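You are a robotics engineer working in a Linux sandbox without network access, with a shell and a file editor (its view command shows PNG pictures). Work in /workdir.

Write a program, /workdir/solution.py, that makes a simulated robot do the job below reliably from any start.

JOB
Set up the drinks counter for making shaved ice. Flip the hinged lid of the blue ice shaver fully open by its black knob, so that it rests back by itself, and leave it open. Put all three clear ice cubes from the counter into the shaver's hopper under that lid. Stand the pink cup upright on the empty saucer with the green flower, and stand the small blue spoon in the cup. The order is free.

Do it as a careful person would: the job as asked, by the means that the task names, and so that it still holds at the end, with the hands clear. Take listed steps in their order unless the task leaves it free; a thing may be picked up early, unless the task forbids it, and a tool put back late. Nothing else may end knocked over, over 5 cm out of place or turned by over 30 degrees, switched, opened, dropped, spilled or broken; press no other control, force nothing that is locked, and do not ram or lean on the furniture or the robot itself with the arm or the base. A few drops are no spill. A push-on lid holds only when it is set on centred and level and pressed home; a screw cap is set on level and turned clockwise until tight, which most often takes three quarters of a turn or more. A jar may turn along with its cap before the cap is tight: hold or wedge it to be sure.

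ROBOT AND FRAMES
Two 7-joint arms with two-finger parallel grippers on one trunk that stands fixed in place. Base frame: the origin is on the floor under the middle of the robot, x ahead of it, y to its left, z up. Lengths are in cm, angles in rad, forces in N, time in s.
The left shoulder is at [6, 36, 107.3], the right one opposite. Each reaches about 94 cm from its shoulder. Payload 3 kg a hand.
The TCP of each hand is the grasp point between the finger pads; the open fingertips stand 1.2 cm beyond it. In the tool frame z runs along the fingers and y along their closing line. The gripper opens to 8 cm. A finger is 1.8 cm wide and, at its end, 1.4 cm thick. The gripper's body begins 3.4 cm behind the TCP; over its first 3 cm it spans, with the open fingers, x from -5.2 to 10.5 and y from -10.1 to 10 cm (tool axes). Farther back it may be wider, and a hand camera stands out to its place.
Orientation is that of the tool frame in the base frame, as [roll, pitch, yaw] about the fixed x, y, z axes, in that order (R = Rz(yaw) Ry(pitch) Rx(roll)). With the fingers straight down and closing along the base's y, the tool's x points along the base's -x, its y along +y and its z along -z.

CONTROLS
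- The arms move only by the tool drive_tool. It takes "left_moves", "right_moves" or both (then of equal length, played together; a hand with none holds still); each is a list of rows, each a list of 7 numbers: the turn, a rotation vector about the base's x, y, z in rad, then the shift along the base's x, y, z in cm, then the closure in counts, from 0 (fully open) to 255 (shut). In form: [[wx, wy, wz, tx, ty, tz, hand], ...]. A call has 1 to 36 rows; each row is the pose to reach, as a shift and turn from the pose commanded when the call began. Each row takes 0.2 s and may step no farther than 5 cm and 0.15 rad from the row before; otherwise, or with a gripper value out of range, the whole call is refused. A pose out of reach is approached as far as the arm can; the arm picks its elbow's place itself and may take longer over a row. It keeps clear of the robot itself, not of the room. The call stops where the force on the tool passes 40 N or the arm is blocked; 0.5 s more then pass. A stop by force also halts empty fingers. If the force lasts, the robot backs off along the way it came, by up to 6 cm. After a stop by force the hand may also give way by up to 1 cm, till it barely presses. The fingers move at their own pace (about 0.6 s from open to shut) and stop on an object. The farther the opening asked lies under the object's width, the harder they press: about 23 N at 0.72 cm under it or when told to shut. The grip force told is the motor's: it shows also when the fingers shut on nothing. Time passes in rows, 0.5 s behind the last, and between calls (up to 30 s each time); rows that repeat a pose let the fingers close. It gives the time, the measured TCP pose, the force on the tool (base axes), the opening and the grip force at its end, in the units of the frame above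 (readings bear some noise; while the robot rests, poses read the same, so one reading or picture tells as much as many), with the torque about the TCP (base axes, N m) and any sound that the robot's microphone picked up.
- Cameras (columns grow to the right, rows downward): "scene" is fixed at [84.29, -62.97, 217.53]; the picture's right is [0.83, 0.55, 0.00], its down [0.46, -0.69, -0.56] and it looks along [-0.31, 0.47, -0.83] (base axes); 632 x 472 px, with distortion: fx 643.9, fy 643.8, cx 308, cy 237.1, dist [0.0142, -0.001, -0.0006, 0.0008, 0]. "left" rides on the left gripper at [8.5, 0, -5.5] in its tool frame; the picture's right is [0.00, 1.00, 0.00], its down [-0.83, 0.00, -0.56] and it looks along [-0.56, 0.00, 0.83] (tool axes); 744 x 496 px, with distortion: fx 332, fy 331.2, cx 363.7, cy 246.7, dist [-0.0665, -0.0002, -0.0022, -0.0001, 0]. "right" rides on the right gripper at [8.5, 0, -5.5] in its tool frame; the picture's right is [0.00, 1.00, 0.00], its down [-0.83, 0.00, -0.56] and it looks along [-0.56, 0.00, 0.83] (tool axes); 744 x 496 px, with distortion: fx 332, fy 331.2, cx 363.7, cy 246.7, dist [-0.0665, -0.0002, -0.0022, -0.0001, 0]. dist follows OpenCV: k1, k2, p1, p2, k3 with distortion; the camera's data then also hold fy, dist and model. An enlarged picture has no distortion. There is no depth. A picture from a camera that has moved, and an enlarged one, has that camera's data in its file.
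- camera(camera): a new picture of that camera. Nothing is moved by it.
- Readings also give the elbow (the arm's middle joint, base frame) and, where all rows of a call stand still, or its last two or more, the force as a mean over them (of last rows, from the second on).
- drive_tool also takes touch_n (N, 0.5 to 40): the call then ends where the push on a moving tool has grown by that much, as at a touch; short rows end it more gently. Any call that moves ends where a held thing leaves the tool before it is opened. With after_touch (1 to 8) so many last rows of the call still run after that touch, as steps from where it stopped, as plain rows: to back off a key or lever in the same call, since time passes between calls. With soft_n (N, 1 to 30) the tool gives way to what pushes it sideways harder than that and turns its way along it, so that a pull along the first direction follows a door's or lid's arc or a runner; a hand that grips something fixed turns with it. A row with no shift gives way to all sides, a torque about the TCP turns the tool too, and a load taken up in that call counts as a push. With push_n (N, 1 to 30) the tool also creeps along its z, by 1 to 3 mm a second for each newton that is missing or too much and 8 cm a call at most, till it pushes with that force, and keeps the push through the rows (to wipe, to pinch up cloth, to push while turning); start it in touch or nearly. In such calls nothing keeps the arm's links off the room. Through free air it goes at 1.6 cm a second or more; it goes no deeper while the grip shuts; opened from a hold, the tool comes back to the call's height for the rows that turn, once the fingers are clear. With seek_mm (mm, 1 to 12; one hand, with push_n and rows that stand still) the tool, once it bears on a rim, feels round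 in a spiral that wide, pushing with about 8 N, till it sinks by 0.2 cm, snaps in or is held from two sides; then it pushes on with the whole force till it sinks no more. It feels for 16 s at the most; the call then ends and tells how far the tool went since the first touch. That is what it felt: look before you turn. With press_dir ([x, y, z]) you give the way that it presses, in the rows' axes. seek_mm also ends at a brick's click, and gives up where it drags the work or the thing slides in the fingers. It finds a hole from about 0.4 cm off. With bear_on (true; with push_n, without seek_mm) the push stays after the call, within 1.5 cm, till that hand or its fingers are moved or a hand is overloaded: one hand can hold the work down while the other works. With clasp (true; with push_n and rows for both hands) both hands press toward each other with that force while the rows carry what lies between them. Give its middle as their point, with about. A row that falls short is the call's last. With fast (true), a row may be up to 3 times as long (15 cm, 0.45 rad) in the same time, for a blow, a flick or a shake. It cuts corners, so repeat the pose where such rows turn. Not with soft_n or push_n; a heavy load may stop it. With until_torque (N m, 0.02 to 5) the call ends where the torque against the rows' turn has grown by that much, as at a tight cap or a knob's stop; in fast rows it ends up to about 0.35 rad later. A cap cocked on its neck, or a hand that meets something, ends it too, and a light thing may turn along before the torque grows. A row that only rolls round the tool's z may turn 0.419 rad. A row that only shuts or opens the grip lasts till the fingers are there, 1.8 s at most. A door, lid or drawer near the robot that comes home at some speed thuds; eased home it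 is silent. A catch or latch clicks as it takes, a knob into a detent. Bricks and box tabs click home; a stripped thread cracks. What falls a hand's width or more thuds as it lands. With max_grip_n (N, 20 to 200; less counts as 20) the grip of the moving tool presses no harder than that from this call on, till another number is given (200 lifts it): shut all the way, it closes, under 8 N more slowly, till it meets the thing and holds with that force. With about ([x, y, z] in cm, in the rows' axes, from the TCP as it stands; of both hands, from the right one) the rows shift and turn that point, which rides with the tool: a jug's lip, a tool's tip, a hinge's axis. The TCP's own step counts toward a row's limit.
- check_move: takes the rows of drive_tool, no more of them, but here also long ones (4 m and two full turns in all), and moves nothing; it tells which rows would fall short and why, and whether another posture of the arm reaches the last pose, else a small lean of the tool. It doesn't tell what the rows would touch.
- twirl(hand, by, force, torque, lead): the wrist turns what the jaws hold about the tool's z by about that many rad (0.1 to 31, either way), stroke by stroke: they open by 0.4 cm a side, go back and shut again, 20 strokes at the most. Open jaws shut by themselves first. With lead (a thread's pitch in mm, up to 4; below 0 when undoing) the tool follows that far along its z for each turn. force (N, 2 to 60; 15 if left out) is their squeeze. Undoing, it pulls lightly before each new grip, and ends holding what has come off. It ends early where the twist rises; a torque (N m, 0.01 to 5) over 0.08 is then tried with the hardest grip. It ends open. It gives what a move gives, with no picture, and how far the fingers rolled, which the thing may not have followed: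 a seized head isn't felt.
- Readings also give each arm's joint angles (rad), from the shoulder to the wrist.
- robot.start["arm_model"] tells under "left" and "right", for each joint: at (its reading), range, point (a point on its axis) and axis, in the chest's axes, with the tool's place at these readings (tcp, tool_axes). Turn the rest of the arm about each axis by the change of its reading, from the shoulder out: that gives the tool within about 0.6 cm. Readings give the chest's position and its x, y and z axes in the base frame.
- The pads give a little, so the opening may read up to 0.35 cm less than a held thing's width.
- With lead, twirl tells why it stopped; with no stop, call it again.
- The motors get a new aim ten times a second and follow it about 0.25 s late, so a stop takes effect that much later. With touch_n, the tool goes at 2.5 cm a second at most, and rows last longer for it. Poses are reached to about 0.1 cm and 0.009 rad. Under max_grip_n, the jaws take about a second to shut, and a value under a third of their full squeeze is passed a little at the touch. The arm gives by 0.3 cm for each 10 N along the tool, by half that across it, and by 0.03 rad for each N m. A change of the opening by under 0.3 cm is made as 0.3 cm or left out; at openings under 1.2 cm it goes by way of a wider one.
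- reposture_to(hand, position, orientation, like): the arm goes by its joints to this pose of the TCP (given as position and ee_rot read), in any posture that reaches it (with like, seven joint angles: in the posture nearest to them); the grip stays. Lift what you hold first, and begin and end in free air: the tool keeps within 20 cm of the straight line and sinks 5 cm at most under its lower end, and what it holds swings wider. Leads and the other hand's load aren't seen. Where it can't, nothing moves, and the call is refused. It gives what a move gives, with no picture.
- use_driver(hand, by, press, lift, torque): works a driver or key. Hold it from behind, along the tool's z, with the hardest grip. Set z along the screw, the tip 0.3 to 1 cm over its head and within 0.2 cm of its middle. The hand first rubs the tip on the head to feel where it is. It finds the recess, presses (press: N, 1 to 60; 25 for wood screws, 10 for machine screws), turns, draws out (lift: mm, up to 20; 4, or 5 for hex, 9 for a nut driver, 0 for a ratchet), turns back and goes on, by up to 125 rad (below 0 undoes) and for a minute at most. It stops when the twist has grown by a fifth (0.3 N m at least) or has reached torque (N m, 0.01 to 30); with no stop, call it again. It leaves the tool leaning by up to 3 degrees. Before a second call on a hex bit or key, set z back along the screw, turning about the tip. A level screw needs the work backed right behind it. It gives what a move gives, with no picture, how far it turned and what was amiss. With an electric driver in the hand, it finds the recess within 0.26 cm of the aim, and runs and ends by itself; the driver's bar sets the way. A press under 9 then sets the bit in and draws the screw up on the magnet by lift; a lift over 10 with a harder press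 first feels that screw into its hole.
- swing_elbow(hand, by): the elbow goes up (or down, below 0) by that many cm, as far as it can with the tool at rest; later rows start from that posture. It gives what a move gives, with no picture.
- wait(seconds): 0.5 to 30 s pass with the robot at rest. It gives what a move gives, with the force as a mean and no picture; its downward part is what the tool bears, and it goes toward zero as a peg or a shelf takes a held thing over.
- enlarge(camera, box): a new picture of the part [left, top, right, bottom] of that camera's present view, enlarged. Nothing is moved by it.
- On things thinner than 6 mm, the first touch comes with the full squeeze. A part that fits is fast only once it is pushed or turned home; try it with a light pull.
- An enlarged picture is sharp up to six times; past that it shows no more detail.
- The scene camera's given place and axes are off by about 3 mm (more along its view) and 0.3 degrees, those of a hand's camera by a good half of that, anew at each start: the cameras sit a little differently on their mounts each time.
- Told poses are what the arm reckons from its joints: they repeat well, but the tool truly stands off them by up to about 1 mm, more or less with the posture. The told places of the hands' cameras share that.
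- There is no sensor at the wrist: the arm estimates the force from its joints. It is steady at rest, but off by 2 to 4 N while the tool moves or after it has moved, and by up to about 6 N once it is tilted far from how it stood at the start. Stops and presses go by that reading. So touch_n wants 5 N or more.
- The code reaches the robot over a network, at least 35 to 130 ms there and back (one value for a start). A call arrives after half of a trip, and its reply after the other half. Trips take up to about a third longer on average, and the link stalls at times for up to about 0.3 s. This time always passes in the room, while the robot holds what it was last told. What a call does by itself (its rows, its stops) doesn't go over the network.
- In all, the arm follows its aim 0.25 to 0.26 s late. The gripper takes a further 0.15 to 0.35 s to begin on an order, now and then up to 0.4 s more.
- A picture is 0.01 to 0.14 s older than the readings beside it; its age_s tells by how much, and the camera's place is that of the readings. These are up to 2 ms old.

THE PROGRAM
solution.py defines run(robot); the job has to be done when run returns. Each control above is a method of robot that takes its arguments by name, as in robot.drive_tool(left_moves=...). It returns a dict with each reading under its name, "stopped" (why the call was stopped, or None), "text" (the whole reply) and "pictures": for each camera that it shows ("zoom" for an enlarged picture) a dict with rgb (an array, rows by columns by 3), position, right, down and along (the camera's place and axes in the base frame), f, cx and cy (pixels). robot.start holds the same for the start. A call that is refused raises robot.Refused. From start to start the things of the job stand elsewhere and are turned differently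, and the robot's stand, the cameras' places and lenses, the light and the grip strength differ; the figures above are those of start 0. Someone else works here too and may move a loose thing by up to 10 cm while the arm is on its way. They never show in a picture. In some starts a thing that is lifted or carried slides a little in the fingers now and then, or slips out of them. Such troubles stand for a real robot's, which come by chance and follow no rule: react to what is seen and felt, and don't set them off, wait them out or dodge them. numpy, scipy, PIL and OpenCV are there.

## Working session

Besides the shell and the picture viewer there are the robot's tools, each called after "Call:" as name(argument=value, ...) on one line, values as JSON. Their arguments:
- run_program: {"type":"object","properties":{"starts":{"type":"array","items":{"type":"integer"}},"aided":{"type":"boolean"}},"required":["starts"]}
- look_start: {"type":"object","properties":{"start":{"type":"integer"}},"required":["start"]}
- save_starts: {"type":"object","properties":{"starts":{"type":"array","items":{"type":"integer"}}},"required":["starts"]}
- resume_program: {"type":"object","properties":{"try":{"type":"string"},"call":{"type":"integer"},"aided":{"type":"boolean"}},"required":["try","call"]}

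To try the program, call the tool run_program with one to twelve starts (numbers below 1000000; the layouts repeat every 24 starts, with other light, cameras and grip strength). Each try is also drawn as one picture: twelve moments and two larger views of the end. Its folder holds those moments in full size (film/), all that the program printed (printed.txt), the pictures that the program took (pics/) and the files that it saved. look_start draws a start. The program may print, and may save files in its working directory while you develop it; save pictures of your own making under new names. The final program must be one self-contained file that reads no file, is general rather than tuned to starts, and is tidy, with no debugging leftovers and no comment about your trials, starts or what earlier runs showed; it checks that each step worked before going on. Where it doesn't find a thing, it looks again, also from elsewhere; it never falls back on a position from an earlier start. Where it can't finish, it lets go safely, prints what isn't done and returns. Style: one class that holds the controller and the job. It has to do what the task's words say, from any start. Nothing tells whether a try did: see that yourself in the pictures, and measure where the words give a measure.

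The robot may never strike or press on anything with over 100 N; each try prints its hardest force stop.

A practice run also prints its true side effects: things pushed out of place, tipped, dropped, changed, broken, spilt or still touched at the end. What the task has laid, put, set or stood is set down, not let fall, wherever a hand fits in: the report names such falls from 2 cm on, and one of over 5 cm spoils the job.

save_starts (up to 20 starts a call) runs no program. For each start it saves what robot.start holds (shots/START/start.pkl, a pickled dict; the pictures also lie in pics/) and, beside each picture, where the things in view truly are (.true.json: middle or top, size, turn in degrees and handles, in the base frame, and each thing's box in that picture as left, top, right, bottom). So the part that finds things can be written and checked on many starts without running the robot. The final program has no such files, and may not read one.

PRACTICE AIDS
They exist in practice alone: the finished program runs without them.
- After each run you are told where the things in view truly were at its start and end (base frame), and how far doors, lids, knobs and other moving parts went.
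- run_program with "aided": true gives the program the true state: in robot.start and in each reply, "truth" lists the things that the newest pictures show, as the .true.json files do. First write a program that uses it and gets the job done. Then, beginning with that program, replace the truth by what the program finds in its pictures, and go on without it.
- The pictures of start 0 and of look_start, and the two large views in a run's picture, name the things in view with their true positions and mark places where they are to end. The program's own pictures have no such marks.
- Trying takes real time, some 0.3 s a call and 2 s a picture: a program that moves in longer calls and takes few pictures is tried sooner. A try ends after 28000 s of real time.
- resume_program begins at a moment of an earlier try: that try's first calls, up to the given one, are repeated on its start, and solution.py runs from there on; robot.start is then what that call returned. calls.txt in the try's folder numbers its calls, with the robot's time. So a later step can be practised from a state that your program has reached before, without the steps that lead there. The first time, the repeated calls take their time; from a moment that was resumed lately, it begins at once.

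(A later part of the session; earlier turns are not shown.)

View /workdir/v/a.png

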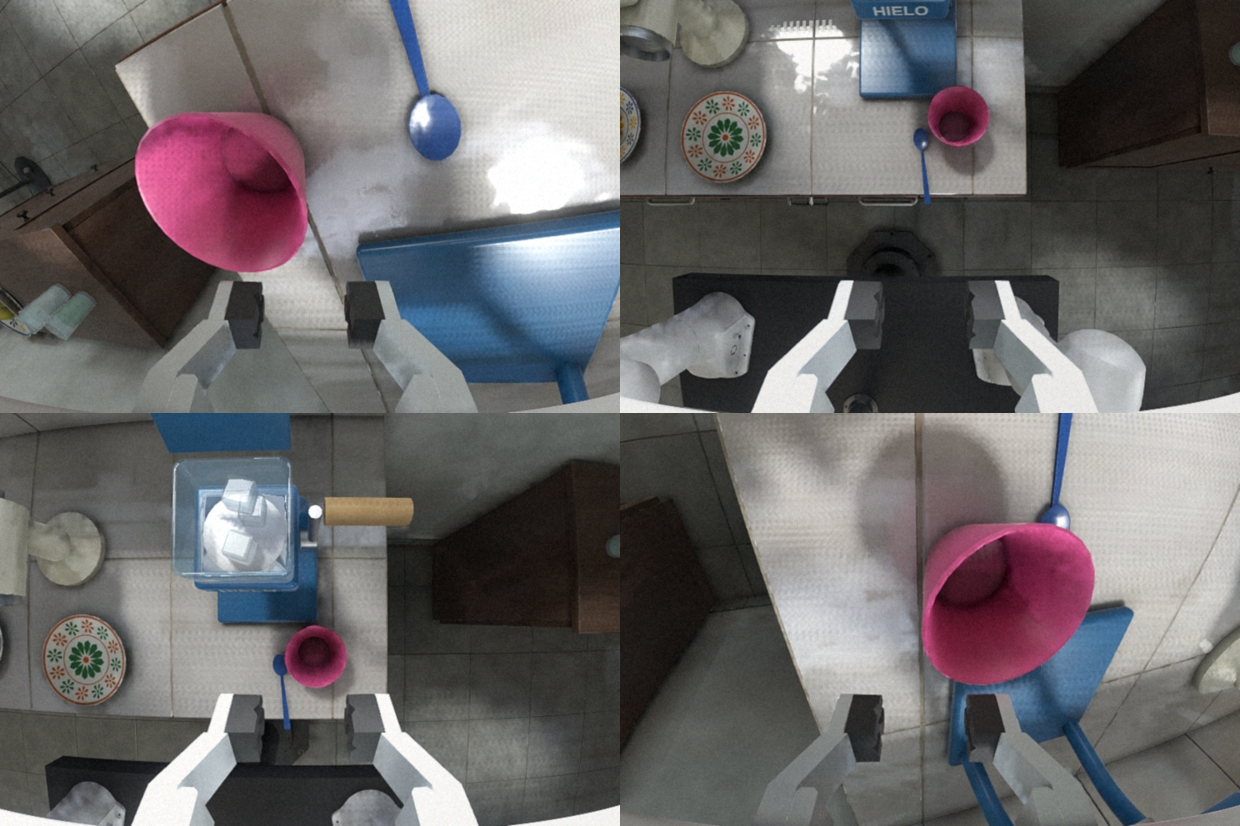

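Call:
run_program(starts=[143,144,145,146,147,148,149,150,151,152,153,154])

```text
start 143: the program ran to its end; ended at 269 s after 159 calls; force stops 0; side effects: none; picture: runs/023_start143/film.png
truly, at the start (base frame, cm): ice shaver lid middle [68.7, -3.0, 116.5], turned to -0.0 degrees (shut 0.0, open 110.0); ice cube middle [30.8, 7.3, 91.3], turned 48.0 degrees; ice shaver hopper top [68.9, -3.0, 110.4], turned -90.0 degrees; ice cube middle [37.3, 5.5, 91.3], turned -23.0 degrees; ice cube middle [43.5, 5.8, 91.3], turned -61.0 degrees; sundae cup middle [48.3, -19.6, 93.3], turned -157.0 degrees; talavera saucer middle [47.2, 31.1, 91.0], turned 168.0 degrees; enamel spoon middle [48.6, -4.3, 90.2], turned -156.0 degrees; sundae cup top [48.3, -19.6, 90.4], turned -157.0 degrees; ice shaver crank middle [68.9, -13.5, 114.4], turned to -0.0 degrees (shut 0.0, open 360.0)
truly, at the end (base frame, cm): ice shaver lid middle [76.7, -3.0, 121.9], turned to 110.0 degrees (shut 0.0, open 110.0); ice cube middle [67.1, -3.2, 111.7], turned 119.0 degrees; ice shaver hopper top [68.9, -3.0, 110.4], turned -90.0 degrees; ice cube middle [70.6, -1.3, 111.8], turned 4.0 degrees; ice cube middle [70.5, -4.3, 111.7], turned -79.0 degrees; sundae cup middle [47.1, 31.2, 94.3], turned -160.0 degrees; talavera saucer middle [47.2, 31.1, 91.0], turned 168.0 degrees; enamel spoon middle [48.2, 33.3, 95.9], turned -121.0 degrees; sundae cup top [47.1, 31.2, 91.4], turned -160.0 degrees
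truly, parts that move: ice shaver lid turns from 0 (shut) to 110 (open) degrees: -0 at the start, -0 to 110 on the way, 110 at the end; ice shaver crank turns from 0 (shut) to 360 (open) degrees: -0 at the start, -0 to -0 on the way, 0 at the end; street window right first slat turns from 0 (shut) to 88 (open) degrees: 0 at the start, 0 to 0 on the way, 0 at the end; rotary grater crank turns from 0 (shut) to 360 (open) degrees: 0 at the start, 0 to 0 on the way, 0 at the end; street window left first slat turns from 0 (shut) to 88 (open) degrees: 0 at the start, 0 to 0 on the way, 0 at the end; street window right second slat turns from 0 (shut) to 88 (open) degrees: 0 at the start, 0 to 0 on the way, 0 at the end; fourth drinks drawer slides from 0 (shut) to 340 (open) mm: 0 at the start, 0 to 0 on the way, 0 at the end
Done: the lid is fully open.
Done: all ice cubes are in the hopper.
Done: the cup stands on the saucer.
Done: the spoon stands in the cup.

start 144: the program ran to its end; ended at 275 s after 153 calls; force stops 0; side effects: none; picture: runs/023_start144/film.png
truly, at the start (base frame, cm): ice shaver lid middle [59.8, -8.0, 116.5], turned to -0.0 degrees (shut 0.0, open 110.0); ice cube middle [56.7, 13.6, 91.3], turned 16.0 degrees; ice cube middle [35.1, 10.2, 91.3], turned 40.0 degrees; ice cube middle [34.2, 15.9, 91.3], turned 2.0 degrees; sundae cup middle [54.6, -24.4, 93.3], turned -172.0 degrees; talavera saucer middle [48.5, 30.0, 91.0], turned 112.0 degrees; enamel spoon middle [37.3, -8.2, 90.2], turned 38.0 degrees; sundae cup top [54.6, -24.4, 90.4], turned -172.0 degrees; ice shaver crank middle [60.0, -18.5, 114.4], turned to 0.0 degrees (shut 0.0, open 360.0)
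truly, at the end (base frame, cm): ice shaver lid middle [67.8, -8.0, 121.9], turned to 109.5 degrees (shut 0.0, open 110.0); ice cube middle [59.7, -8.1, 114.5], turned 69.0 degrees; ice shaver hopper top [60.0, -8.0, 110.4], turned -90.0 degrees; ice cube middle [63.3, -9.2, 111.8], turned 71.0 degrees; ice cube middle [59.6, -8.5, 111.8], turned -107.0 degrees; sundae cup middle [48.3, 30.0, 94.3], turned -164.0 degrees; talavera saucer middle [48.5, 30.0, 91.0], turned 112.0 degrees; enamel spoon middle [45.9, 29.8, 96.0], turned 2.0 degrees; sundae cup top [48.3, 30.0, 91.4], turned -164.0 degrees; ice shaver crank middle [60.0, -18.5, 114.4], turned to 0.0 degrees (shut 0.0, open 360.0)
truly, parts that move: ice shaver lid turns from 0 (shut) to 110 (open) degrees: -0 at the start, -0 to 109.5 on the way, 109.5 at the end; ice shaver crank turns from 0 (shut) to 360 (open) degrees: 0 at the start, 0 to 0 on the way, 0 at the end; rotary grater crank turns from 0 (shut) to 360 (open) degrees: 0 at the start, 0 to 0 on the way, 0 at the end; fourth drinks drawer slides from 0 (shut) to 340 (open) mm: 0 at the start, 0 to 0 on the way, 0 at the end; third drinks drawer slides from 0 (shut) to 340 (open) mm: 0 at the start, 0 to 0 on the way, 0 at the end
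Done: the lid is fully open.
Done: all ice cubes are in the hopper.
Done: the cup stands on the saucer.
Done: the spoon stands in the cup.

start 145: the program ran to its end; ended at 263 s after 159 calls; force stops 0; side effects: none; picture: runs/023_start145/film.png
truly, at the start (base frame, cm): ice shaver lid middle [74.5, -3.0, 116.5], turned to -0.0 degrees (shut 0.0, open 110.0); ice cube middle [60.2, 17.4, 91.3], turned 169.0 degrees; ice shaver hopper top [74.7, -3.0, 110.4], turned -90.0 degrees; ice cube middle [39.8, 15.8, 91.3], turned 167.0 degrees; ice cube middle [85.1, 14.1, 91.3], turned -109.0 degrees; sundae cup middle [40.7, -17.5, 93.3], turned 25.0 degrees; talavera saucer middle [44.8, 27.9, 91.0], turned 176.0 degrees; enamel spoon middle [44.7, 3.4, 90.2], turned -50.0 degrees; sundae cup top [40.7, -17.5, 90.4], turned 25.0 degrees; ice shaver crank middle [74.7, -13.5, 114.4], turned to -0.0 degrees (shut 0.0, open 360.0)
truly, at the end (base frame, cm): ice shaver lid middle [82.5, -3.0, 121.9], turned to 110.0 degrees (shut 0.0, open 110.0); ice cube middle [71.3, -2.6, 111.8], turned 156.0 degrees; ice shaver hopper top [74.7, -3.0, 110.4], turned -90.0 degrees; ice cube middle [75.5, -3.8, 111.7], turned 99.0 degrees; ice cube middle [75.9, -3.7, 114.3], turned -118.0 degrees; sundae cup middle [44.8, 27.9, 94.3], turned 28.0 degrees; talavera saucer middle [44.8, 27.9, 91.0], turned 176.0 degrees; enamel spoon middle [42.4, 28.4, 95.9], turned -14.0 degrees; sundae cup top [44.8, 27.9, 91.4], turned 28.0 degrees
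truly, parts that move: ice shaver lid turns from 0 (shut) to 110 (open) degrees: -0 at the start, -0 to 110 on the way, 110 at the end; ice shaver crank turns from 0 (shut) to 360 (open) degrees: -0 at the start, -0 to -0 on the way, 0 at the end; rotary grater crank turns from 0 (shut) to 360 (open) degrees: -0 at the start, -0 to -0 on the way, -0 at the end; street window right first slat turns from 0 (shut) to 88 (open) degrees: 0 at the start, 0 to 0 on the way, 0 at the end; street window left lever turns from -44 (shut) to 44 (open) degrees: -44 at the start, -44 to -44 on the way, -44 at the end; street window left first slat turns from 0 (shut) to 88 (open) degrees: 0 at the start, 0 to 0 on the way, 0 at the end; street window right second slat turns from 0 (shut) to 88 (open) degrees: 0 at the start, 0 to 0 on the way, 0 at the end; fourth drinks drawer slides from 0 (shut) to 340 (open) mm: 0 at the start, 0 to 0 on the way, 0 at the end
Done: the lid is fully open.
Done: all ice cubes are in the hopper.
Done: the cup stands on the saucer.
Done: the spoon stands in the cup.

start 146: the program ran to its end; ended at 272 s after 153 calls; force stops 0; side effects: none; picture: runs/023_start146/film.png
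truly, at the start (base frame, cm): ice shaver lid middle [69.5, -8.0, 116.5], turned to -0.0 degrees (shut 0.0, open 110.0); ice cube middle [66.5, 19.6, 91.3], turned 33.0 degrees; ice shaver hopper top [69.7, -8.0, 110.4], turned -90.0 degrees; ice cube middle [37.0, 2.2, 91.3], turned -101.0 degrees; ice cube middle [56.5, 32.9, 91.3], turned -123.0 degrees; sundae cup middle [38.6, -23.7, 93.3], turned -171.0 degrees; talavera saucer middle [43.7, 27.3, 91.0], turned 7.0 degrees; enamel spoon middle [49.9, -3.9, 90.2], turned 70.0 degrees; sundae cup top [38.6, -23.7, 90.4], turned -171.0 degrees; ice shaver crank middle [69.7, -18.5, 114.4], turned to -0.0 degrees (shut 0.0, open 360.0)
truly, at the end (base frame, cm): ice shaver lid middle [77.5, -8.0, 121.9], turned to 110.0 degrees (shut 0.0, open 110.0); ice cube middle [71.1, -8.3, 111.7], turned -3.0 degrees; ice shaver hopper top [69.7, -8.0, 110.4], turned -90.0 degrees; ice cube middle [67.3, -7.7, 114.3], turned 175.0 degrees; ice cube middle [67.4, -7.9, 111.7], turned 80.0 degrees; sundae cup middle [43.8, 27.3, 94.3], turned -168.0 degrees; talavera saucer middle [43.7, 27.3, 91.0], turned 7.0 degrees; enamel spoon middle [46.1, 27.2, 95.9], turned -178.0 degrees; sundae cup top [43.8, 27.3, 91.4], turned -168.0 degrees
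truly, parts that move: ice shaver lid turns from 0 (shut) to 110 (open) degrees: -0 at the start, -0 to 110 on the way, 110 at the end; ice shaver crank turns from 0 (shut) to 360 (open) degrees: -0 at the start, -0 to -0 on the way, 0 at the end; rotary grater crank turns from 0 (shut) to 360 (open) degrees: -0 at the start, -0 to -0 on the way, -0 at the end; street window left first slat turns from 0 (shut) to 88 (open) degrees: 0 at the start, 0 to 0 on the way, 0 at the end; street window right first slat turns from 0 (shut) to 88 (open) degrees: 0 at the start, 0 to 0 on the way, 0 at the end; fourth drinks drawer slides from 0 (shut) to 340 (open) mm: 0 at the start, 0 to 0 on the way, 0 at the end; barrel jar tap turns from 0 (shut) to 60 (open) degrees: 0 at the start, 0 to 0 on the way, 0 at the end; third drinks drawer slides from 0 (shut) to 340 (open) mm: 0 at the start, 0 to 0 on the way, 0 at the end
Done: the lid is fully open.
Done: all ice cubes are in the hopper.
Done: the cup stands on the saucer.
Done: the spoon stands in the cup.

start 147: the program ran to its end; ended at 309 s after 180 calls; force stops 0; side effects: ice cube was let fall 2 cm into its place; picture: runs/023_start147/film.png
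truly, at the start (base frame, cm): ice shaver lid middle [74.1, -3.0, 116.5], turned to -0.0 degrees (shut 0.0, open 110.0); ice cube middle [38.3, 2.4, 91.3], turned 173.0 degrees; ice shaver hopper top [74.3, -3.0, 110.4], turned -90.0 degrees; ice cube middle [69.6, 20.2, 91.3], turned -85.0 degrees; ice cube middle [64.8, 12.4, 91.3], turned 14.0 degrees; sundae cup middle [55.6, -4.5, 93.3], turned 69.0 degrees; talavera saucer middle [44.3, 24.0, 91.0], turned -101.0 degrees; enamel spoon middle [38.0, -8.2, 90.2], turned -160.0 degrees; sundae cup top [55.6, -4.5, 90.4], turned 69.0 degrees
truly, at the end (base frame, cm): ice shaver lid middle [82.1, -3.0, 121.9], turned to 110.0 degrees (shut 0.0, open 110.0); ice cube middle [76.4, -3.7, 111.7], turned 56.0 degrees; ice shaver hopper top [74.2, -3.1, 110.4], turned -90.0 degrees; ice cube middle [71.1, -5.1, 111.7], turned 10.0 degrees; ice cube middle [73.2, -1.7, 111.8], turned -24.0 degrees; sundae cup middle [44.3, 24.1, 94.3], turned 65.0 degrees; talavera saucer middle [44.3, 24.0, 91.0], turned -101.0 degrees; enamel spoon middle [45.4, 26.2, 95.9], turned -118.0 degrees; sundae cup top [44.3, 24.1, 91.4], turned 65.0 degrees
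truly, parts that move: ice shaver lid turns from 0 (shut) to 110 (open) degrees: -0 at the start, -0 to 110 on the way, 110 at the end; ice shaver crank turns from 0 (shut) to 360 (open) degrees: -0 at the start, -0 to -0 on the way, -0 at the end; rotary grater crank turns from 0 (shut) to 360 (open) degrees: 0 at the start, 0 to 0 on the way, 0 at the end; street window right first slat turns from 0 (shut) to 88 (open) degrees: 0 at the start, 0 to 0 on the way, 0 at the end; street window left first slat turns from 0 (shut) to 88 (open) degrees: 0 at the start, 0 to 0 on the way, 0 at the end; street window right second slat turns from 0 (shut) to 88 (open) degrees: 0 at the start, 0 to 0 on the way, 0 at the end; fourth drinks drawer slides from 0 (shut) to 340 (open) mm: 0 at the start, 0 to 0 on the way, 0 at the end
Setback: the fingers did not close on the spoon.
Done: the lid is fully open.
Done: all ice cubes are in the hopper.
Done: the cup stands on the saucer.
Done: the spoon stands in the cup.

start 148: the program ran to its end; ended at 266 s after 161 calls; force stops 0; side effects: none; picture: runs/023_start148/film.png
truly, at the start (base frame, cm): ice shaver lid middle [64.8, -8.0, 116.5], turned to -0.0 degrees (shut 0.0, open 110.0); ice cube middle [51.3, -2.8, 91.3], turned 20.0 degrees; ice cube middle [52.2, 9.0, 91.3], turned -105.0 degrees; ice cube middle [81.4, 9.0, 91.3], turned -17.0 degrees; sundae cup middle [42.9, -23.8, 93.3], turned 132.0 degrees; talavera saucer middle [53.4, 30.0, 91.0], turned 113.0 degrees; enamel spoon middle [41.4, -0.2, 90.2], turned -124.0 degrees; sundae cup top [42.9, -23.8, 90.4], turned 132.0 degrees; ice shaver crank middle [65.0, -18.5, 114.4], turned to 0.0 degrees (shut 0.0, open 360.0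); rotary grater crank middle [75.9, 30.0, 110.9], turned to 0.0 degrees (shut 0.0, open 360.0)
truly, at the end (base frame, cm): ice shaver lid middle [72.8, -8.0, 121.9], turned to 109.1 degrees (shut 0.0, open 110.0); ice cube middle [61.6, -7.3, 111.8], turned -23.0 degrees; ice shaver hopper top [65.1, -8.0, 110.4], turned -90.0 degrees; ice cube middle [68.2, -9.3, 111.8], turned 150.0 degrees; ice cube middle [66.0, -7.5, 111.7], turned -38.0 degrees; sundae cup middle [53.5, 29.9, 94.3], turned 135.0 degrees; talavera saucer middle [53.5, 30.0, 91.0], turned 113.0 degrees; enamel spoon middle [51.1, 30.1, 95.9], turned -3.0 degrees; sundae cup top [53.5, 29.9, 91.4], turned 135.0 degrees
truly, parts that move: ice shaver lid turns from 0 (shut) to 110 (open) degrees: -0 at the start, -0 to 109.1 on the way, 109.1 at the end; ice shaver crank turns from 0 (shut) to 360 (open) degrees: 0 at the start, 0 to 0 on the way, 0 at the end; rotary grater crank turns from 0 (shut) to 360 (open) degrees: 0 at the start, 0 to 0 on the way, 0 at the end; fourth drinks drawer slides from 0 (shut) to 340 (open) mm: 0 at the start, 0 to 0 on the way, 0 at the end; third drinks drawer slides from 0 (shut) to 340 (open) mm: 0 at the start, 0 to 0 on the way, 0 at the end
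Done: the lid is fully open.
Done: all ice cubes are in the hopper.
Done: the cup stands on the saucer.
Done: the spoon stands in the cup.

start 149: the program ran to its end; ended at 348 s after 201 calls; force stops 0; side effects: none; picture: runs/023_start149/film.png
truly, at the start (base frame, cm): ice shaver lid middle [54.8, -13.0, 116.5], turned to -0.0 degrees (shut 0.0, open 110.0); ice cube middle [50.3, -0.7, 91.3], turned 26.0 degrees; ice shaver hopper top [55.0, -13.0, 110.4], turned -90.0 degrees; ice cube middle [58.9, 3.4, 91.3], turned 64.0 degrees; ice cube middle [63.0, 12.5, 91.3], turned 85.0 degrees; sundae cup middle [32.3, -25.1, 93.3], turned -4.0 degrees; talavera saucer middle [43.5, 25.0, 91.0], turned 112.0 degrees; enamel spoon middle [38.2, 4.2, 90.2], turned 166.0 degrees; sundae cup top [32.3, -25.1, 90.4], turned -4.0 degrees; ice shaver crank middle [55.0, -23.5, 114.4], turned to 0.0 degrees (shut 0.0, open 360.0); ice shaver middle [55.0, -13.0, 103.0], turned -90.0 degrees
truly, at the end (base frame, cm): ice shaver lid middle [62.8, -13.0, 121.9], turned to 109.6 degrees (shut 0.0, open 110.0); ice cube middle [52.8, -12.2, 111.7], turned 77.0 degrees; ice shaver hopper top [55.0, -13.0, 110.4], turned -90.0 degrees; ice cube middle [52.3, -13.0, 114.3], turned 74.0 degrees; ice cube middle [57.1, -13.1, 111.7], turned -51.0 degrees; sundae cup middle [43.2, 24.9, 94.3], turned 26.0 degrees; talavera saucer middle [43.5, 25.0, 91.0], turned 112.0 degrees; enamel spoon middle [40.8, 25.1, 95.9], turned -1.0 degrees; sundae cup top [43.2, 24.9, 91.4], turned 26.0 degrees; ice shaver crank middle [55.0, -23.5, 114.4], turned to -0.0 degrees (shut 0.0, open 360.0)
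truly, parts that move: ice shaver lid turns from 0 (shut) to 110 (open) degrees: -0 at the start, -0 to 109.6 on the way, 109.6 at the end; ice shaver crank turns from 0 (shut) to 360 (open) degrees: 0 at the start, 0 to 0 on the way, -0 at the end; rotary grater crank turns from 0 (shut) to 360 (open) degrees: 0 at the start, 0 to 0 on the way, 0 at the end; street window left first slat turns from 0 (shut) to 88 (open) degrees: 0 at the start, 0 to 0 on the way, 0 at the end; street window right first slat turns from 0 (shut) to 88 (open) degrees: 0 at the start, 0 to 0 on the way, 0 at the end; street window right second slat turns from 0 (shut) to 88 (open) degrees: 0 at the start, 0 to 0 on the way, 0 at the end; fourth drinks drawer slides from 0 (shut) to 340 (open) mm: 0 at the start, 0 to 0 on the way, 0 at the end; third drinks drawer slides from 0 (shut) to 340 (open) mm: 0 at the start, 0 to 0 on the way, 0 at the end
Setback: the fingers did not close on the spoon.
Done: the lid is fully open.
Done: all ice cubes are in the hopper.
Done: the cup stands on the saucer.
Done: the spoon stands in the cup.

start 150: the program ran to its end; ended at 302 s after 172 calls; force stops 0; side effects: none; picture: runs/023_start150/film.png
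truly, at the start (base frame, cm): ice shaver lid middle [64.8, -8.0, 116.5], turned to -0.0 degrees (shut 0.0, open 110.0); ice cube middle [53.6, 15.6, 91.3], turned -176.0 degrees; ice cube middle [65.2, 13.7, 91.3], turned 141.0 degrees; ice cube middle [48.1, 6.7, 91.3], turned -63.0 degrees; sundae cup middle [57.7, -23.6, 93.3], turned 89.0 degrees; talavera saucer middle [53.4, 30.0, 91.0], turned 113.0 degrees; enamel spoon middle [43.4, -13.7, 90.2], turned -177.0 degrees; sundae cup top [57.7, -23.6, 90.4], turned 89.0 degrees; ice shaver crank middle [65.0, -18.5, 114.4], turned to 0.0 degrees (shut 0.0, open 360.0); rotary grater crank middle [75.9, 30.0, 110.9], turned to 0.0 degrees (shut 0.0, open 360.0)
truly, at the end (base frame, cm): ice shaver lid middle [72.8, -8.0, 121.9], turned to 109.9 degrees (shut 0.0, open 110.0); ice cube middle [61.9, -8.3, 111.8], turned -66.0 degrees; ice shaver hopper top [65.0, -8.0, 110.4], turned -90.0 degrees; ice cube middle [67.1, -9.9, 111.8], turned -36.0 degrees; ice cube middle [64.7, -7.7, 111.7], turned 32.0 degrees; sundae cup middle [53.3, 30.0, 94.3], turned 98.0 degrees; talavera saucer middle [53.4, 30.0, 91.0], turned 113.0 degrees; enamel spoon middle [51.0, 30.5, 95.9], turned -14.0 degrees; sundae cup top [53.3, 30.0, 91.4], turned 98.0 degrees
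truly, parts that move: ice shaver lid turns from 0 (shut) to 110 (open) degrees: -0 at the start, -0 to 109.9 on the way, 109.9 at the end; ice shaver crank turns from 0 (shut) to 360 (open) degrees: 0 at the start, 0 to 0 on the way, -0 at the end; rotary grater crank turns from 0 (shut) to 360 (open) degrees: 0 at the start, 0 to 0 on the way, 0 at the end; fourth drinks drawer slides from 0 (shut) to 340 (open) mm: 0 at the start, 0 to 0 on the way, 0 at the end; third drinks drawer slides from 0 (shut) to 340 (open) mm: 0 at the start, 0 to 0 on the way, 0 at the end
Done: the lid is fully open.
Done: all ice cubes are in the hopper.
Done: the cup stands on the saucer.
Done: the spoon stands in the cup.

start 151: the program ran to its end; ended at 269 s after 151 calls; force stops 0; side effects: none; picture: runs/023_start151/film.png
truly, at the start (base frame, cm): ice shaver lid middle [59.8, -8.0, 116.5], turned to -0.0 degrees (shut 0.0, open 110.0); ice cube middle [45.3, 13.3, 91.3], turned -72.0 degrees; ice cube middle [64.3, 7.3, 91.3], turned -89.0 degrees; ice cube middle [37.4, 6.8, 91.3], turned -127.0 degrees; sundae cup middle [48.0, -25.1, 93.3], turned -18.0 degrees; talavera saucer middle [41.5, 29.1, 91.0], turned 165.0 degrees; enamel spoon middle [37.1, -9.5, 90.2], turned -7.0 degrees; sundae cup top [48.0, -25.1, 90.4], turned -18.0 degrees; ice shaver crank middle [60.0, -18.5, 114.4], turned to 0.0 degrees (shut 0.0, open 360.0)
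truly, at the end (base frame, cm): ice shaver lid middle [67.8, -8.0, 121.9], turned to 109.8 degrees (shut 0.0, open 110.0); ice cube middle [62.9, -8.9, 114.3], turned 163.0 degrees; ice shaver hopper top [60.0, -8.0, 110.4], turned -90.0 degrees; ice cube middle [56.6, -9.2, 111.7], turned 10.0 degrees; ice cube middle [61.5, -8.6, 111.7], turned -55.0 degrees; sundae cup middle [41.4, 28.9, 94.3], turned -17.0 degrees; talavera saucer middle [41.5, 29.1, 91.0], turned 165.0 degrees; enamel spoon middle [39.0, 28.9, 96.0], turned 1.0 degrees; sundae cup top [41.4, 28.9, 91.4], turned -17.0 degrees; ice shaver crank middle [60.0, -18.5, 114.4], turned to -0.0 degrees (shut 0.0, open 360.0)
truly, parts that move: ice shaver lid turns from 0 (shut) to 110 (open) degrees: -0 at the start, -0 to 109.8 on the way, 109.8 at the end; ice shaver crank turns from 0 (shut) to 360 (open) degrees: 0 at the start, 0 to 0 on the way, -0 at the end; rotary grater crank turns from 0 (shut) to 360 (open) degrees: 0 at the start, 0 to 0 on the way, 0 at the end; street window right first slat turns from 0 (shut) to 88 (open) degrees: 0 at the start, 0 to 0 on the way, 0 at the end; street window left lever turns from -44 (shut) to 44 (open) degrees: -44 at the start, -44 to -44 on the way, -44 at the end; street window right second slat turns from 0 (shut) to 88 (open) degrees: 0 at the start, 0 to 0 on the way, 0 at the end; fourth drinks drawer slides from 0 (shut) to 340 (open) mm: 0 at the start, 0 to 0 on the way, 0 at the end; street window left first slat turns from 0 (shut) to 88 (open) degrees: 0 at the start, 0 to 0 on the way, 0 at the end
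Done: the lid is fully open.
Done: all ice cubes are in the hopper.
Done: the cup stands on the saucer.
Done: the spoon stands in the cup.

start 152: the program ran to its end; ended at 356 s after 211 calls; force stops 0; side effects: none; picture: runs/023_start152/film.png
truly, at the start (base frame, cm): ice shaver lid middle [68.4, -3.0, 116.5], turned to -0.0 degrees (shut 0.0, open 110.0); ice cube middle [53.9, 6.4, 91.3], turned 178.0 degrees; ice shaver hopper top [68.6, -3.0, 110.4], turned -90.0 degrees; ice cube middle [40.8, 16.5, 91.3], turned -68.0 degrees; ice cube middle [78.8, 23.8, 91.3], turned 36.0 degrees; sundae cup middle [52.1, -18.4, 93.3], turned -85.0 degrees; talavera saucer middle [47.4, 33.0, 91.0], turned -120.0 degrees; enamel spoon middle [65.3, -20.0, 90.2], turned -130.0 degrees; sundae cup top [52.1, -18.4, 90.4], turned -85.0 degrees
truly, at the end (base frame, cm): ice shaver lid middle [76.4, -3.0, 121.9], turned to 110.0 degrees (shut 0.0, open 110.0); ice cube middle [65.2, -3.8, 111.8], turned 156.0 degrees; ice shaver hopper top [68.6, -3.1, 110.4], turned -90.0 degrees; ice cube middle [69.5, -4.3, 111.7], turned -86.0 degrees; ice cube middle [69.7, -3.9, 114.3], turned -26.0 degrees; sundae cup middle [47.0, 33.2, 94.3], turned -85.0 degrees; talavera saucer middle [47.4, 33.0, 91.0], turned -120.0 degrees; enamel spoon middle [48.2, 35.3, 95.9], turned -119.0 degrees; sundae cup top [47.0, 33.2, 91.4], turned -85.0 degrees
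truly, parts that move: ice shaver lid turns from 0 (shut) to 110 (open) degrees: -0 at the start, -0 to 110 on the way, 110 at the end; ice shaver crank turns from 0 (shut) to 360 (open) degrees: -0 at the start, -0 to -0 on the way, 0 at the end; rotary grater crank turns from 0 (shut) to 360 (open) degrees: 0 at the start, 0 to 0 on the way, 0 at the end; fourth drinks drawer slides from 0 (shut) to 340 (open) mm: 0 at the start, 0 to 0 on the way, 0 at the end; third drinks drawer slides from 0 (shut) to 340 (open) mm: 0 at the start, 0 to 0 on the way, 0 at the end
Setback: the spoon slipped out of the fingers.
Setback: the spoon slipped out of the fingers.
Done: the lid is fully open.
Done: all ice cubes are in the hopper.
Done: the cup stands on the saucer.
Done: the spoon stands in the cup.

start 153: the program ran to its end; ended at 284 s after 164 calls; force stops 0; side effects: none; picture: runs/023_start153/film.png
truly, at the start (base frame, cm): ice shaver lid middle [59.8, -8.0, 116.5], turned to -0.0 degrees (shut 0.0, open 110.0); ice cube middle [45.7, 7.5, 91.3], turned -114.0 degrees; ice shaver hopper top [60.0, -8.0, 110.4], turned -90.0 degrees; ice cube middle [43.4, 15.1, 91.3], turned -28.0 degrees; ice cube middle [60.6, 14.0, 91.3], turned 126.0 degrees; sundae cup middle [41.5, -22.8, 93.3], turned 70.0 degrees; talavera saucer middle [48.4, 30.0, 91.0], turned 113.0 degrees; enamel spoon middle [40.2, -6.1, 90.2], turned -169.0 degrees; sundae cup top [41.5, -22.8, 90.4], turned 70.0 degrees; ice shaver crank middle [60.0, -18.5, 114.4], turned to 0.0 degrees (shut 0.0, open 360.0); ice shaver middle [60.0, -8.0, 103.0], turned -90.0 degrees
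truly, at the end (base frame, cm): ice shaver lid middle [67.8, -8.0, 121.9], turned to 109.9 degrees (shut 0.0, open 110.0); ice cube middle [60.3, -7.0, 111.7], turned -37.0 degrees; ice shaver hopper top [60.0, -8.0, 110.4], turned -90.0 degrees; ice cube middle [56.6, -7.6, 111.8], turned -91.0 degrees; ice cube middle [63.0, -10.1, 111.8], turned 22.0 degrees; sundae cup middle [48.0, 30.0, 94.3], turned 129.0 degrees; talavera saucer middle [48.5, 30.0, 91.0], turned 113.0 degrees; enamel spoon middle [46.4, 31.8, 95.9], turned -47.0 degrees; sundae cup top [48.0, 30.0, 91.4], turned 129.0 degrees; ice shaver crank middle [60.1, -18.5, 114.4], turned to 0.0 degrees (shut 0.0, open 360.0)
truly, parts that move: ice shaver lid turns from 0 (shut) to 110 (open) degrees: -0 at the start, -0 to 110 on the way, 109.9 at the end; ice shaver crank turns from 0 (shut) to 360 (open) degrees: 0 at the start, 0 to 0 on the way, 0 at the end; rotary grater crank turns from 0 (shut) to 360 (open) degrees: 0 at the start, 0 to 0 on the way, 0 at the end; street window right first slat turns from 0 (shut) to 88 (open) degrees: 0 at the start, 0 to 0 on the way, 0 at the end; street window right second slat turns from 0 (shut) to 88 (open) degrees: 0 at the start, 0 to 0 on the way, 0 at the end; fourth drinks drawer slides from 0 (shut) to 340 (open) mm: 0 at the start, 0 to 0 on the way, 0 at the end; third drinks drawer slides from 0 (shut) to 340 (open) mm: 0 at the start, 0 to 0 on the way, 0 at the end
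Done: the lid is fully open.
Done: all ice cubes are in the hopper.
Done: the cup stands on the saucer.
Done: the spoon stands in the cup.

start 154: the program ran to its end; ended at 501 s after 259 calls; force stops 0; side effects: enamel spoon was dropped, not set down; picture: runs/023_start154/film.png
truly, at the start (base frame, cm): ice shaver lid middle [59.8, -13.0, 116.5], turned to -0.0 degrees (shut 0.0, open 110.0); ice cube middle [57.8, 8.5, 91.3], turned -88.0 degrees; ice cube middle [37.2, 2.7, 91.3], turned 44.0 degrees; ice cube middle [70.2, 9.0, 91.3], turned -111.0 degrees; sundae cup middle [47.0, -31.2, 93.3], turned -172.0 degrees; talavera saucer middle [40.1, 22.3, 91.0], turned -151.0 degrees; enamel spoon middle [36.2, -17.8, 90.2], turned 68.0 degrees; sundae cup top [47.0, -31.2, 90.4], turned -172.0 degrees; ice shaver crank middle [60.0, -23.5, 114.4], turned to 0.0 degrees (shut 0.0, open 360.0); rotary grater crank middle [70.9, 25.0, 110.9], turned to 0.0 degrees (shut 0.0, open 360.0); rotary grater middle [62.5, 25.0, 102.7], turned -90.0 degrees
truly, at the end (base frame, cm): ice shaver lid middle [67.8, -13.0, 121.9], turned to 110.0 degrees (shut 0.0, open 110.0); ice cube middle [62.9, -16.1, 111.8], turned -115.0 degrees; ice shaver hopper top [60.0, -13.0, 110.4], turned -90.0 degrees; ice cube middle [60.4, -13.7, 111.7], turned 147.0 degrees; ice cube middle [57.4, -13.2, 111.8], turned -122.0 degrees; sundae cup middle [39.8, 22.3, 94.3], turned -165.0 degrees; talavera saucer middle [40.1, 22.3, 91.0], turned -151.0 degrees; enamel spoon middle [52.8, 29.6, 90.2], turned 110.0 degrees; sundae cup top [39.8, 22.3, 91.4], turned -165.0 degrees; ice shaver crank middle [60.0, -23.5, 114.4], turned to 0.0 degrees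 (shut 0.0, open 360.0)
truly, parts that move: ice shaver lid turns from 0 (shut) to 110 (open) degrees: -0 at the start, -0 to 110 on the way, 110 at the end; ice shaver crank turns from 0 (shut) to 360 (open) degrees: 0 at the start, 0 to 0 on the way, 0 at the end; rotary grater crank turns from 0 (shut) to 360 (open) degrees: 0 at the start, 0 to 0 on the way, 0 at the end; fourth drinks drawer slides from 0 (shut) to 340 (open) mm: 0 at the start, 0 to 0 on the way, 0 at the end; third drinks drawer slides from 0 (shut) to 340 (open) mm: 0 at the start, 0 to 0 on the way, 0 at the end
Setback: no clear motion was found.
Setback while freeing the left hand: no clear motion was found.
Setback: no clear motion was found.
Setback while freeing the left hand: no clear motion was found.
Setback: no clear motion was found.
Setback while freeing the left hand: no clear motion was found.
Setback: the spoon was not found.
Setback while freeing the left hand: no clear motion was found.
Setback: the spoon was not found.
Setback while freeing the left hand: no clear motion was found.
Setback: the spoon was not found.
Setback while freeing the left hand: no clear motion was found.
Setback: the spoon was not found.
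Setback while freeing the left hand: no clear motion was found.
Setback: the spoon was not found.
Setback while freeing the left hand: no clear motion was found.
Setback: the left arm was held up (stopped (left hand): the held thing left the tool; the commanded pose is now the measured one).
Done: the lid is fully open.
Done: all ice cubes are in the hopper.
Done: the cup stands on the saucer.
NOT DONE: the spoon stands in the cup.
```

View /workdir/runs/023_start154/film.png

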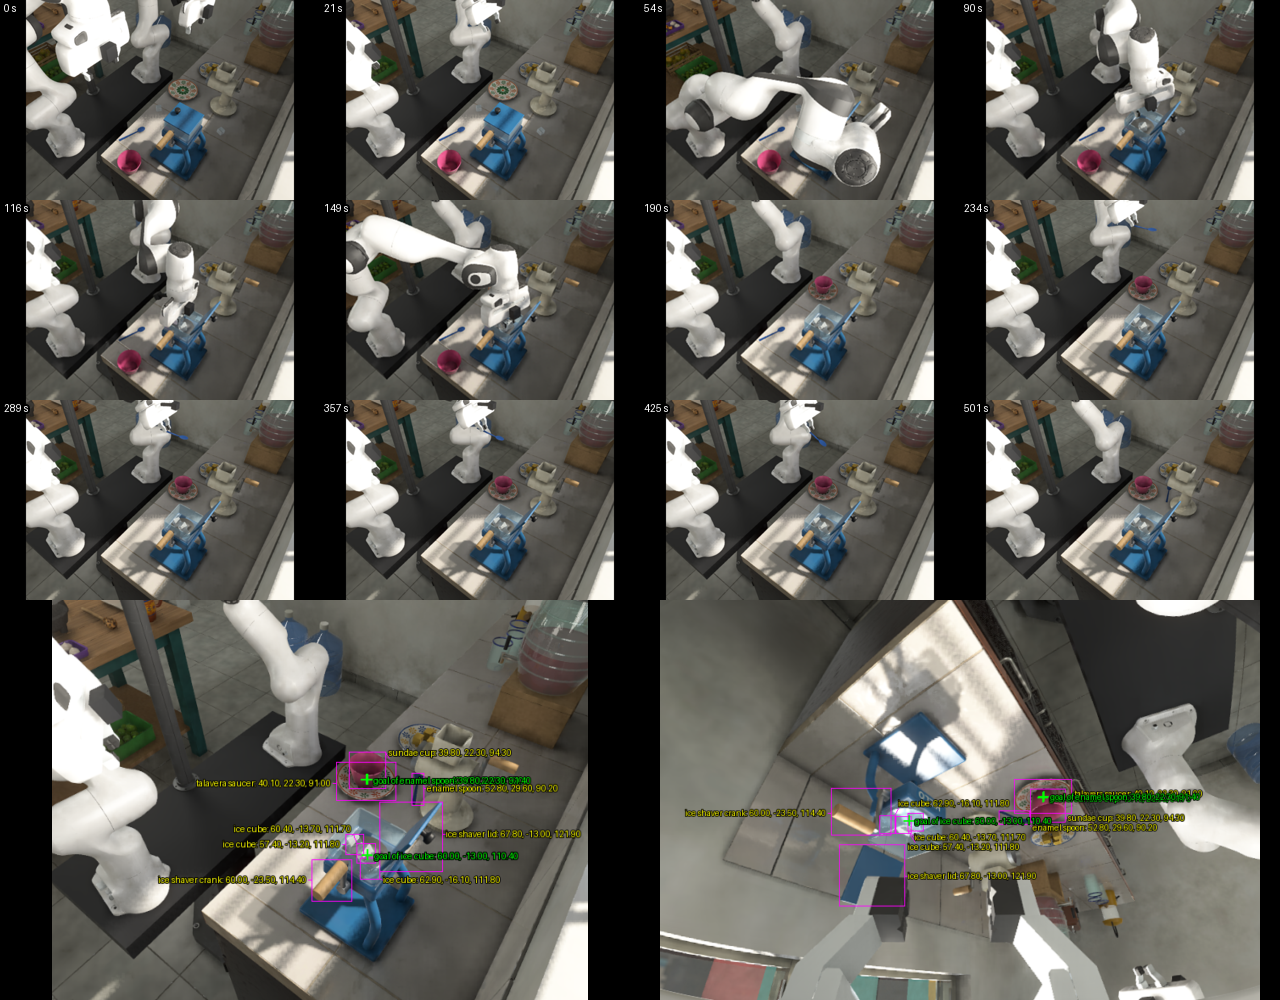

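```bash
cd /workdir && cp solution.py sol_v23.py && cp -r src src_bak23 && sed -n 120,262p runs/023_start154/calls.txt | awk '{printf "%s %s %s | ", $1,$2,$4}'; echo; wc -l src/*.py
```

```text
120 206.0 drive_tool | 121 207.3 drive_tool | 122 209.6 reposture_to | 123 212.0 reposture_to | 124 212.1 camera | 125 212.2 enlarge | 126 213.9 reposture_to | 127 213.9 camera | 128 214.1 enlarge | 129 221.0 reposture_to | 130 223.6 reposture_to | 131 223.6 camera | 132 225.6 reposture_to | 133 225.7 camera | 134 228.9 reposture_to | 135 231.8 reposture_to | 136 231.9 camera | 137 233.7 reposture_to | 138 233.8 camera | 139 233.9 camera | 140 248.2 reposture_to | 141 250.7 reposture_to | 142 250.8 camera | 143 252.6 reposture_to | 144 252.6 camera | 145 255.7 reposture_to | 146 258.9 reposture_to | 147 258.9 camera | 148 260.6 reposture_to | 149 260.7 camera | 150 260.8 camera | 151 275.3 reposture_to | 152 277.9 reposture_to | 153 278.0 camera | 154 280.0 reposture_to | 155 280.1 camera | 156 282.0 reposture_to | 157 283.7 reposture_to | 158 286.7 reposture_to | 159 286.8 camera | 160 288.4 reposture_to | 161 288.5 camera | 162 288.6 camera | 163 300.8 reposture_to | 164 304.4 reposture_to | 165 304.5 camera | 166 310.4 reposture_to | 167 310.4 camera | 168 312.6 reposture_to | 169 312.7 camera | 170 314.6 reposture_to | 171 316.3 reposture_to | 172 319.3 reposture_to | 173 319.4 camera | 174 320.8 reposture_to | 175 320.9 camera | 176 321.0 camera | 177 333.8 reposture_to | 178 336.0 reposture_to | 179 339.7 reposture_to | 180 339.8 camera | 181 346.2 reposture_to | 182 346.3 camera | 183 348.5 reposture_to | 184 348.6 camera | 185 352.1 reposture_to | 186 355.1 reposture_to | 187 355.1 camera | 188 357.0 reposture_to | 189 357.1 camera | 190 357.2 camera | 191 369.6 reposture_to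 | 192 373.2 reposture_to | 193 373.3 camera | 194 379.5 reposture_to | 195 379.6 camera | 196 381.2 reposture_to | 197 381.3 camera | 198 383.3 reposture_to | 199 385.1 reposture_to | 200 388.1 reposture_to | 201 388.2 camera | 202 389.8 reposture_to | 203 391.2 reposture_to | 204 391.3 camera | 205 391.5 camera | 206 404.2 reposture_to | 207 407.8 reposture_to | 208 407.9 camera | 209 414.0 reposture_to | 210 414.0 camera | 211 416.8 reposture_to | 212 416.9 camera | 213 420.5 reposture_to | 214 423.4 reposture_to | 215 423.4 camera | 216 425.1 reposture_to | 217 425.2 camera | 218 425.3 camera | 219 437.6 reposture_to | 220 441.2 reposture_to | 221 441.3 camera | 222 447.3 reposture_to | 223 447.3 camera | 224 449.1 reposture_to | 225 449.2 camera | 226 451.2 reposture_to | 227 453.1 reposture_to | 228 456.2 reposture_to | 229 456.3 camera | 230 457.4 reposture_to | 231 459.4 drive_tool | 232 462.5 reposture_to | 233 465.1 reposture_to | 234 465.2 camera | 235 465.3 enlarge | 236 469.7 reposture_to | 237 469.8 camera | 238 471.4 reposture_to | 239 471.5 camera | 240 473.5 reposture_to | 241 475.3 reposture_to | 242 478.2 reposture_to | 243 478.2 camera | 244 479.9 reposture_to | 245 480.0 camera | 246 480.2 camera | 247 491.5 reposture_to | 248 494.1 reposture_to | 249 496.1 reposture_to | 250 496.2 camera | 251 499.4 reposture_to | 252 501.1 reposture_to | 
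    82 src/aided.py
   119 src/aided_old.py
   188 src/p0_head.py
   192 src/p1_vision.py
    67 src/p1b_looks.py
   374 src/p2_arm.py
   152 src/p3_look.py
   229 src/p3a_find.py
   527 src/p4_job.py
    20 src/x1.py
  1950 total
```

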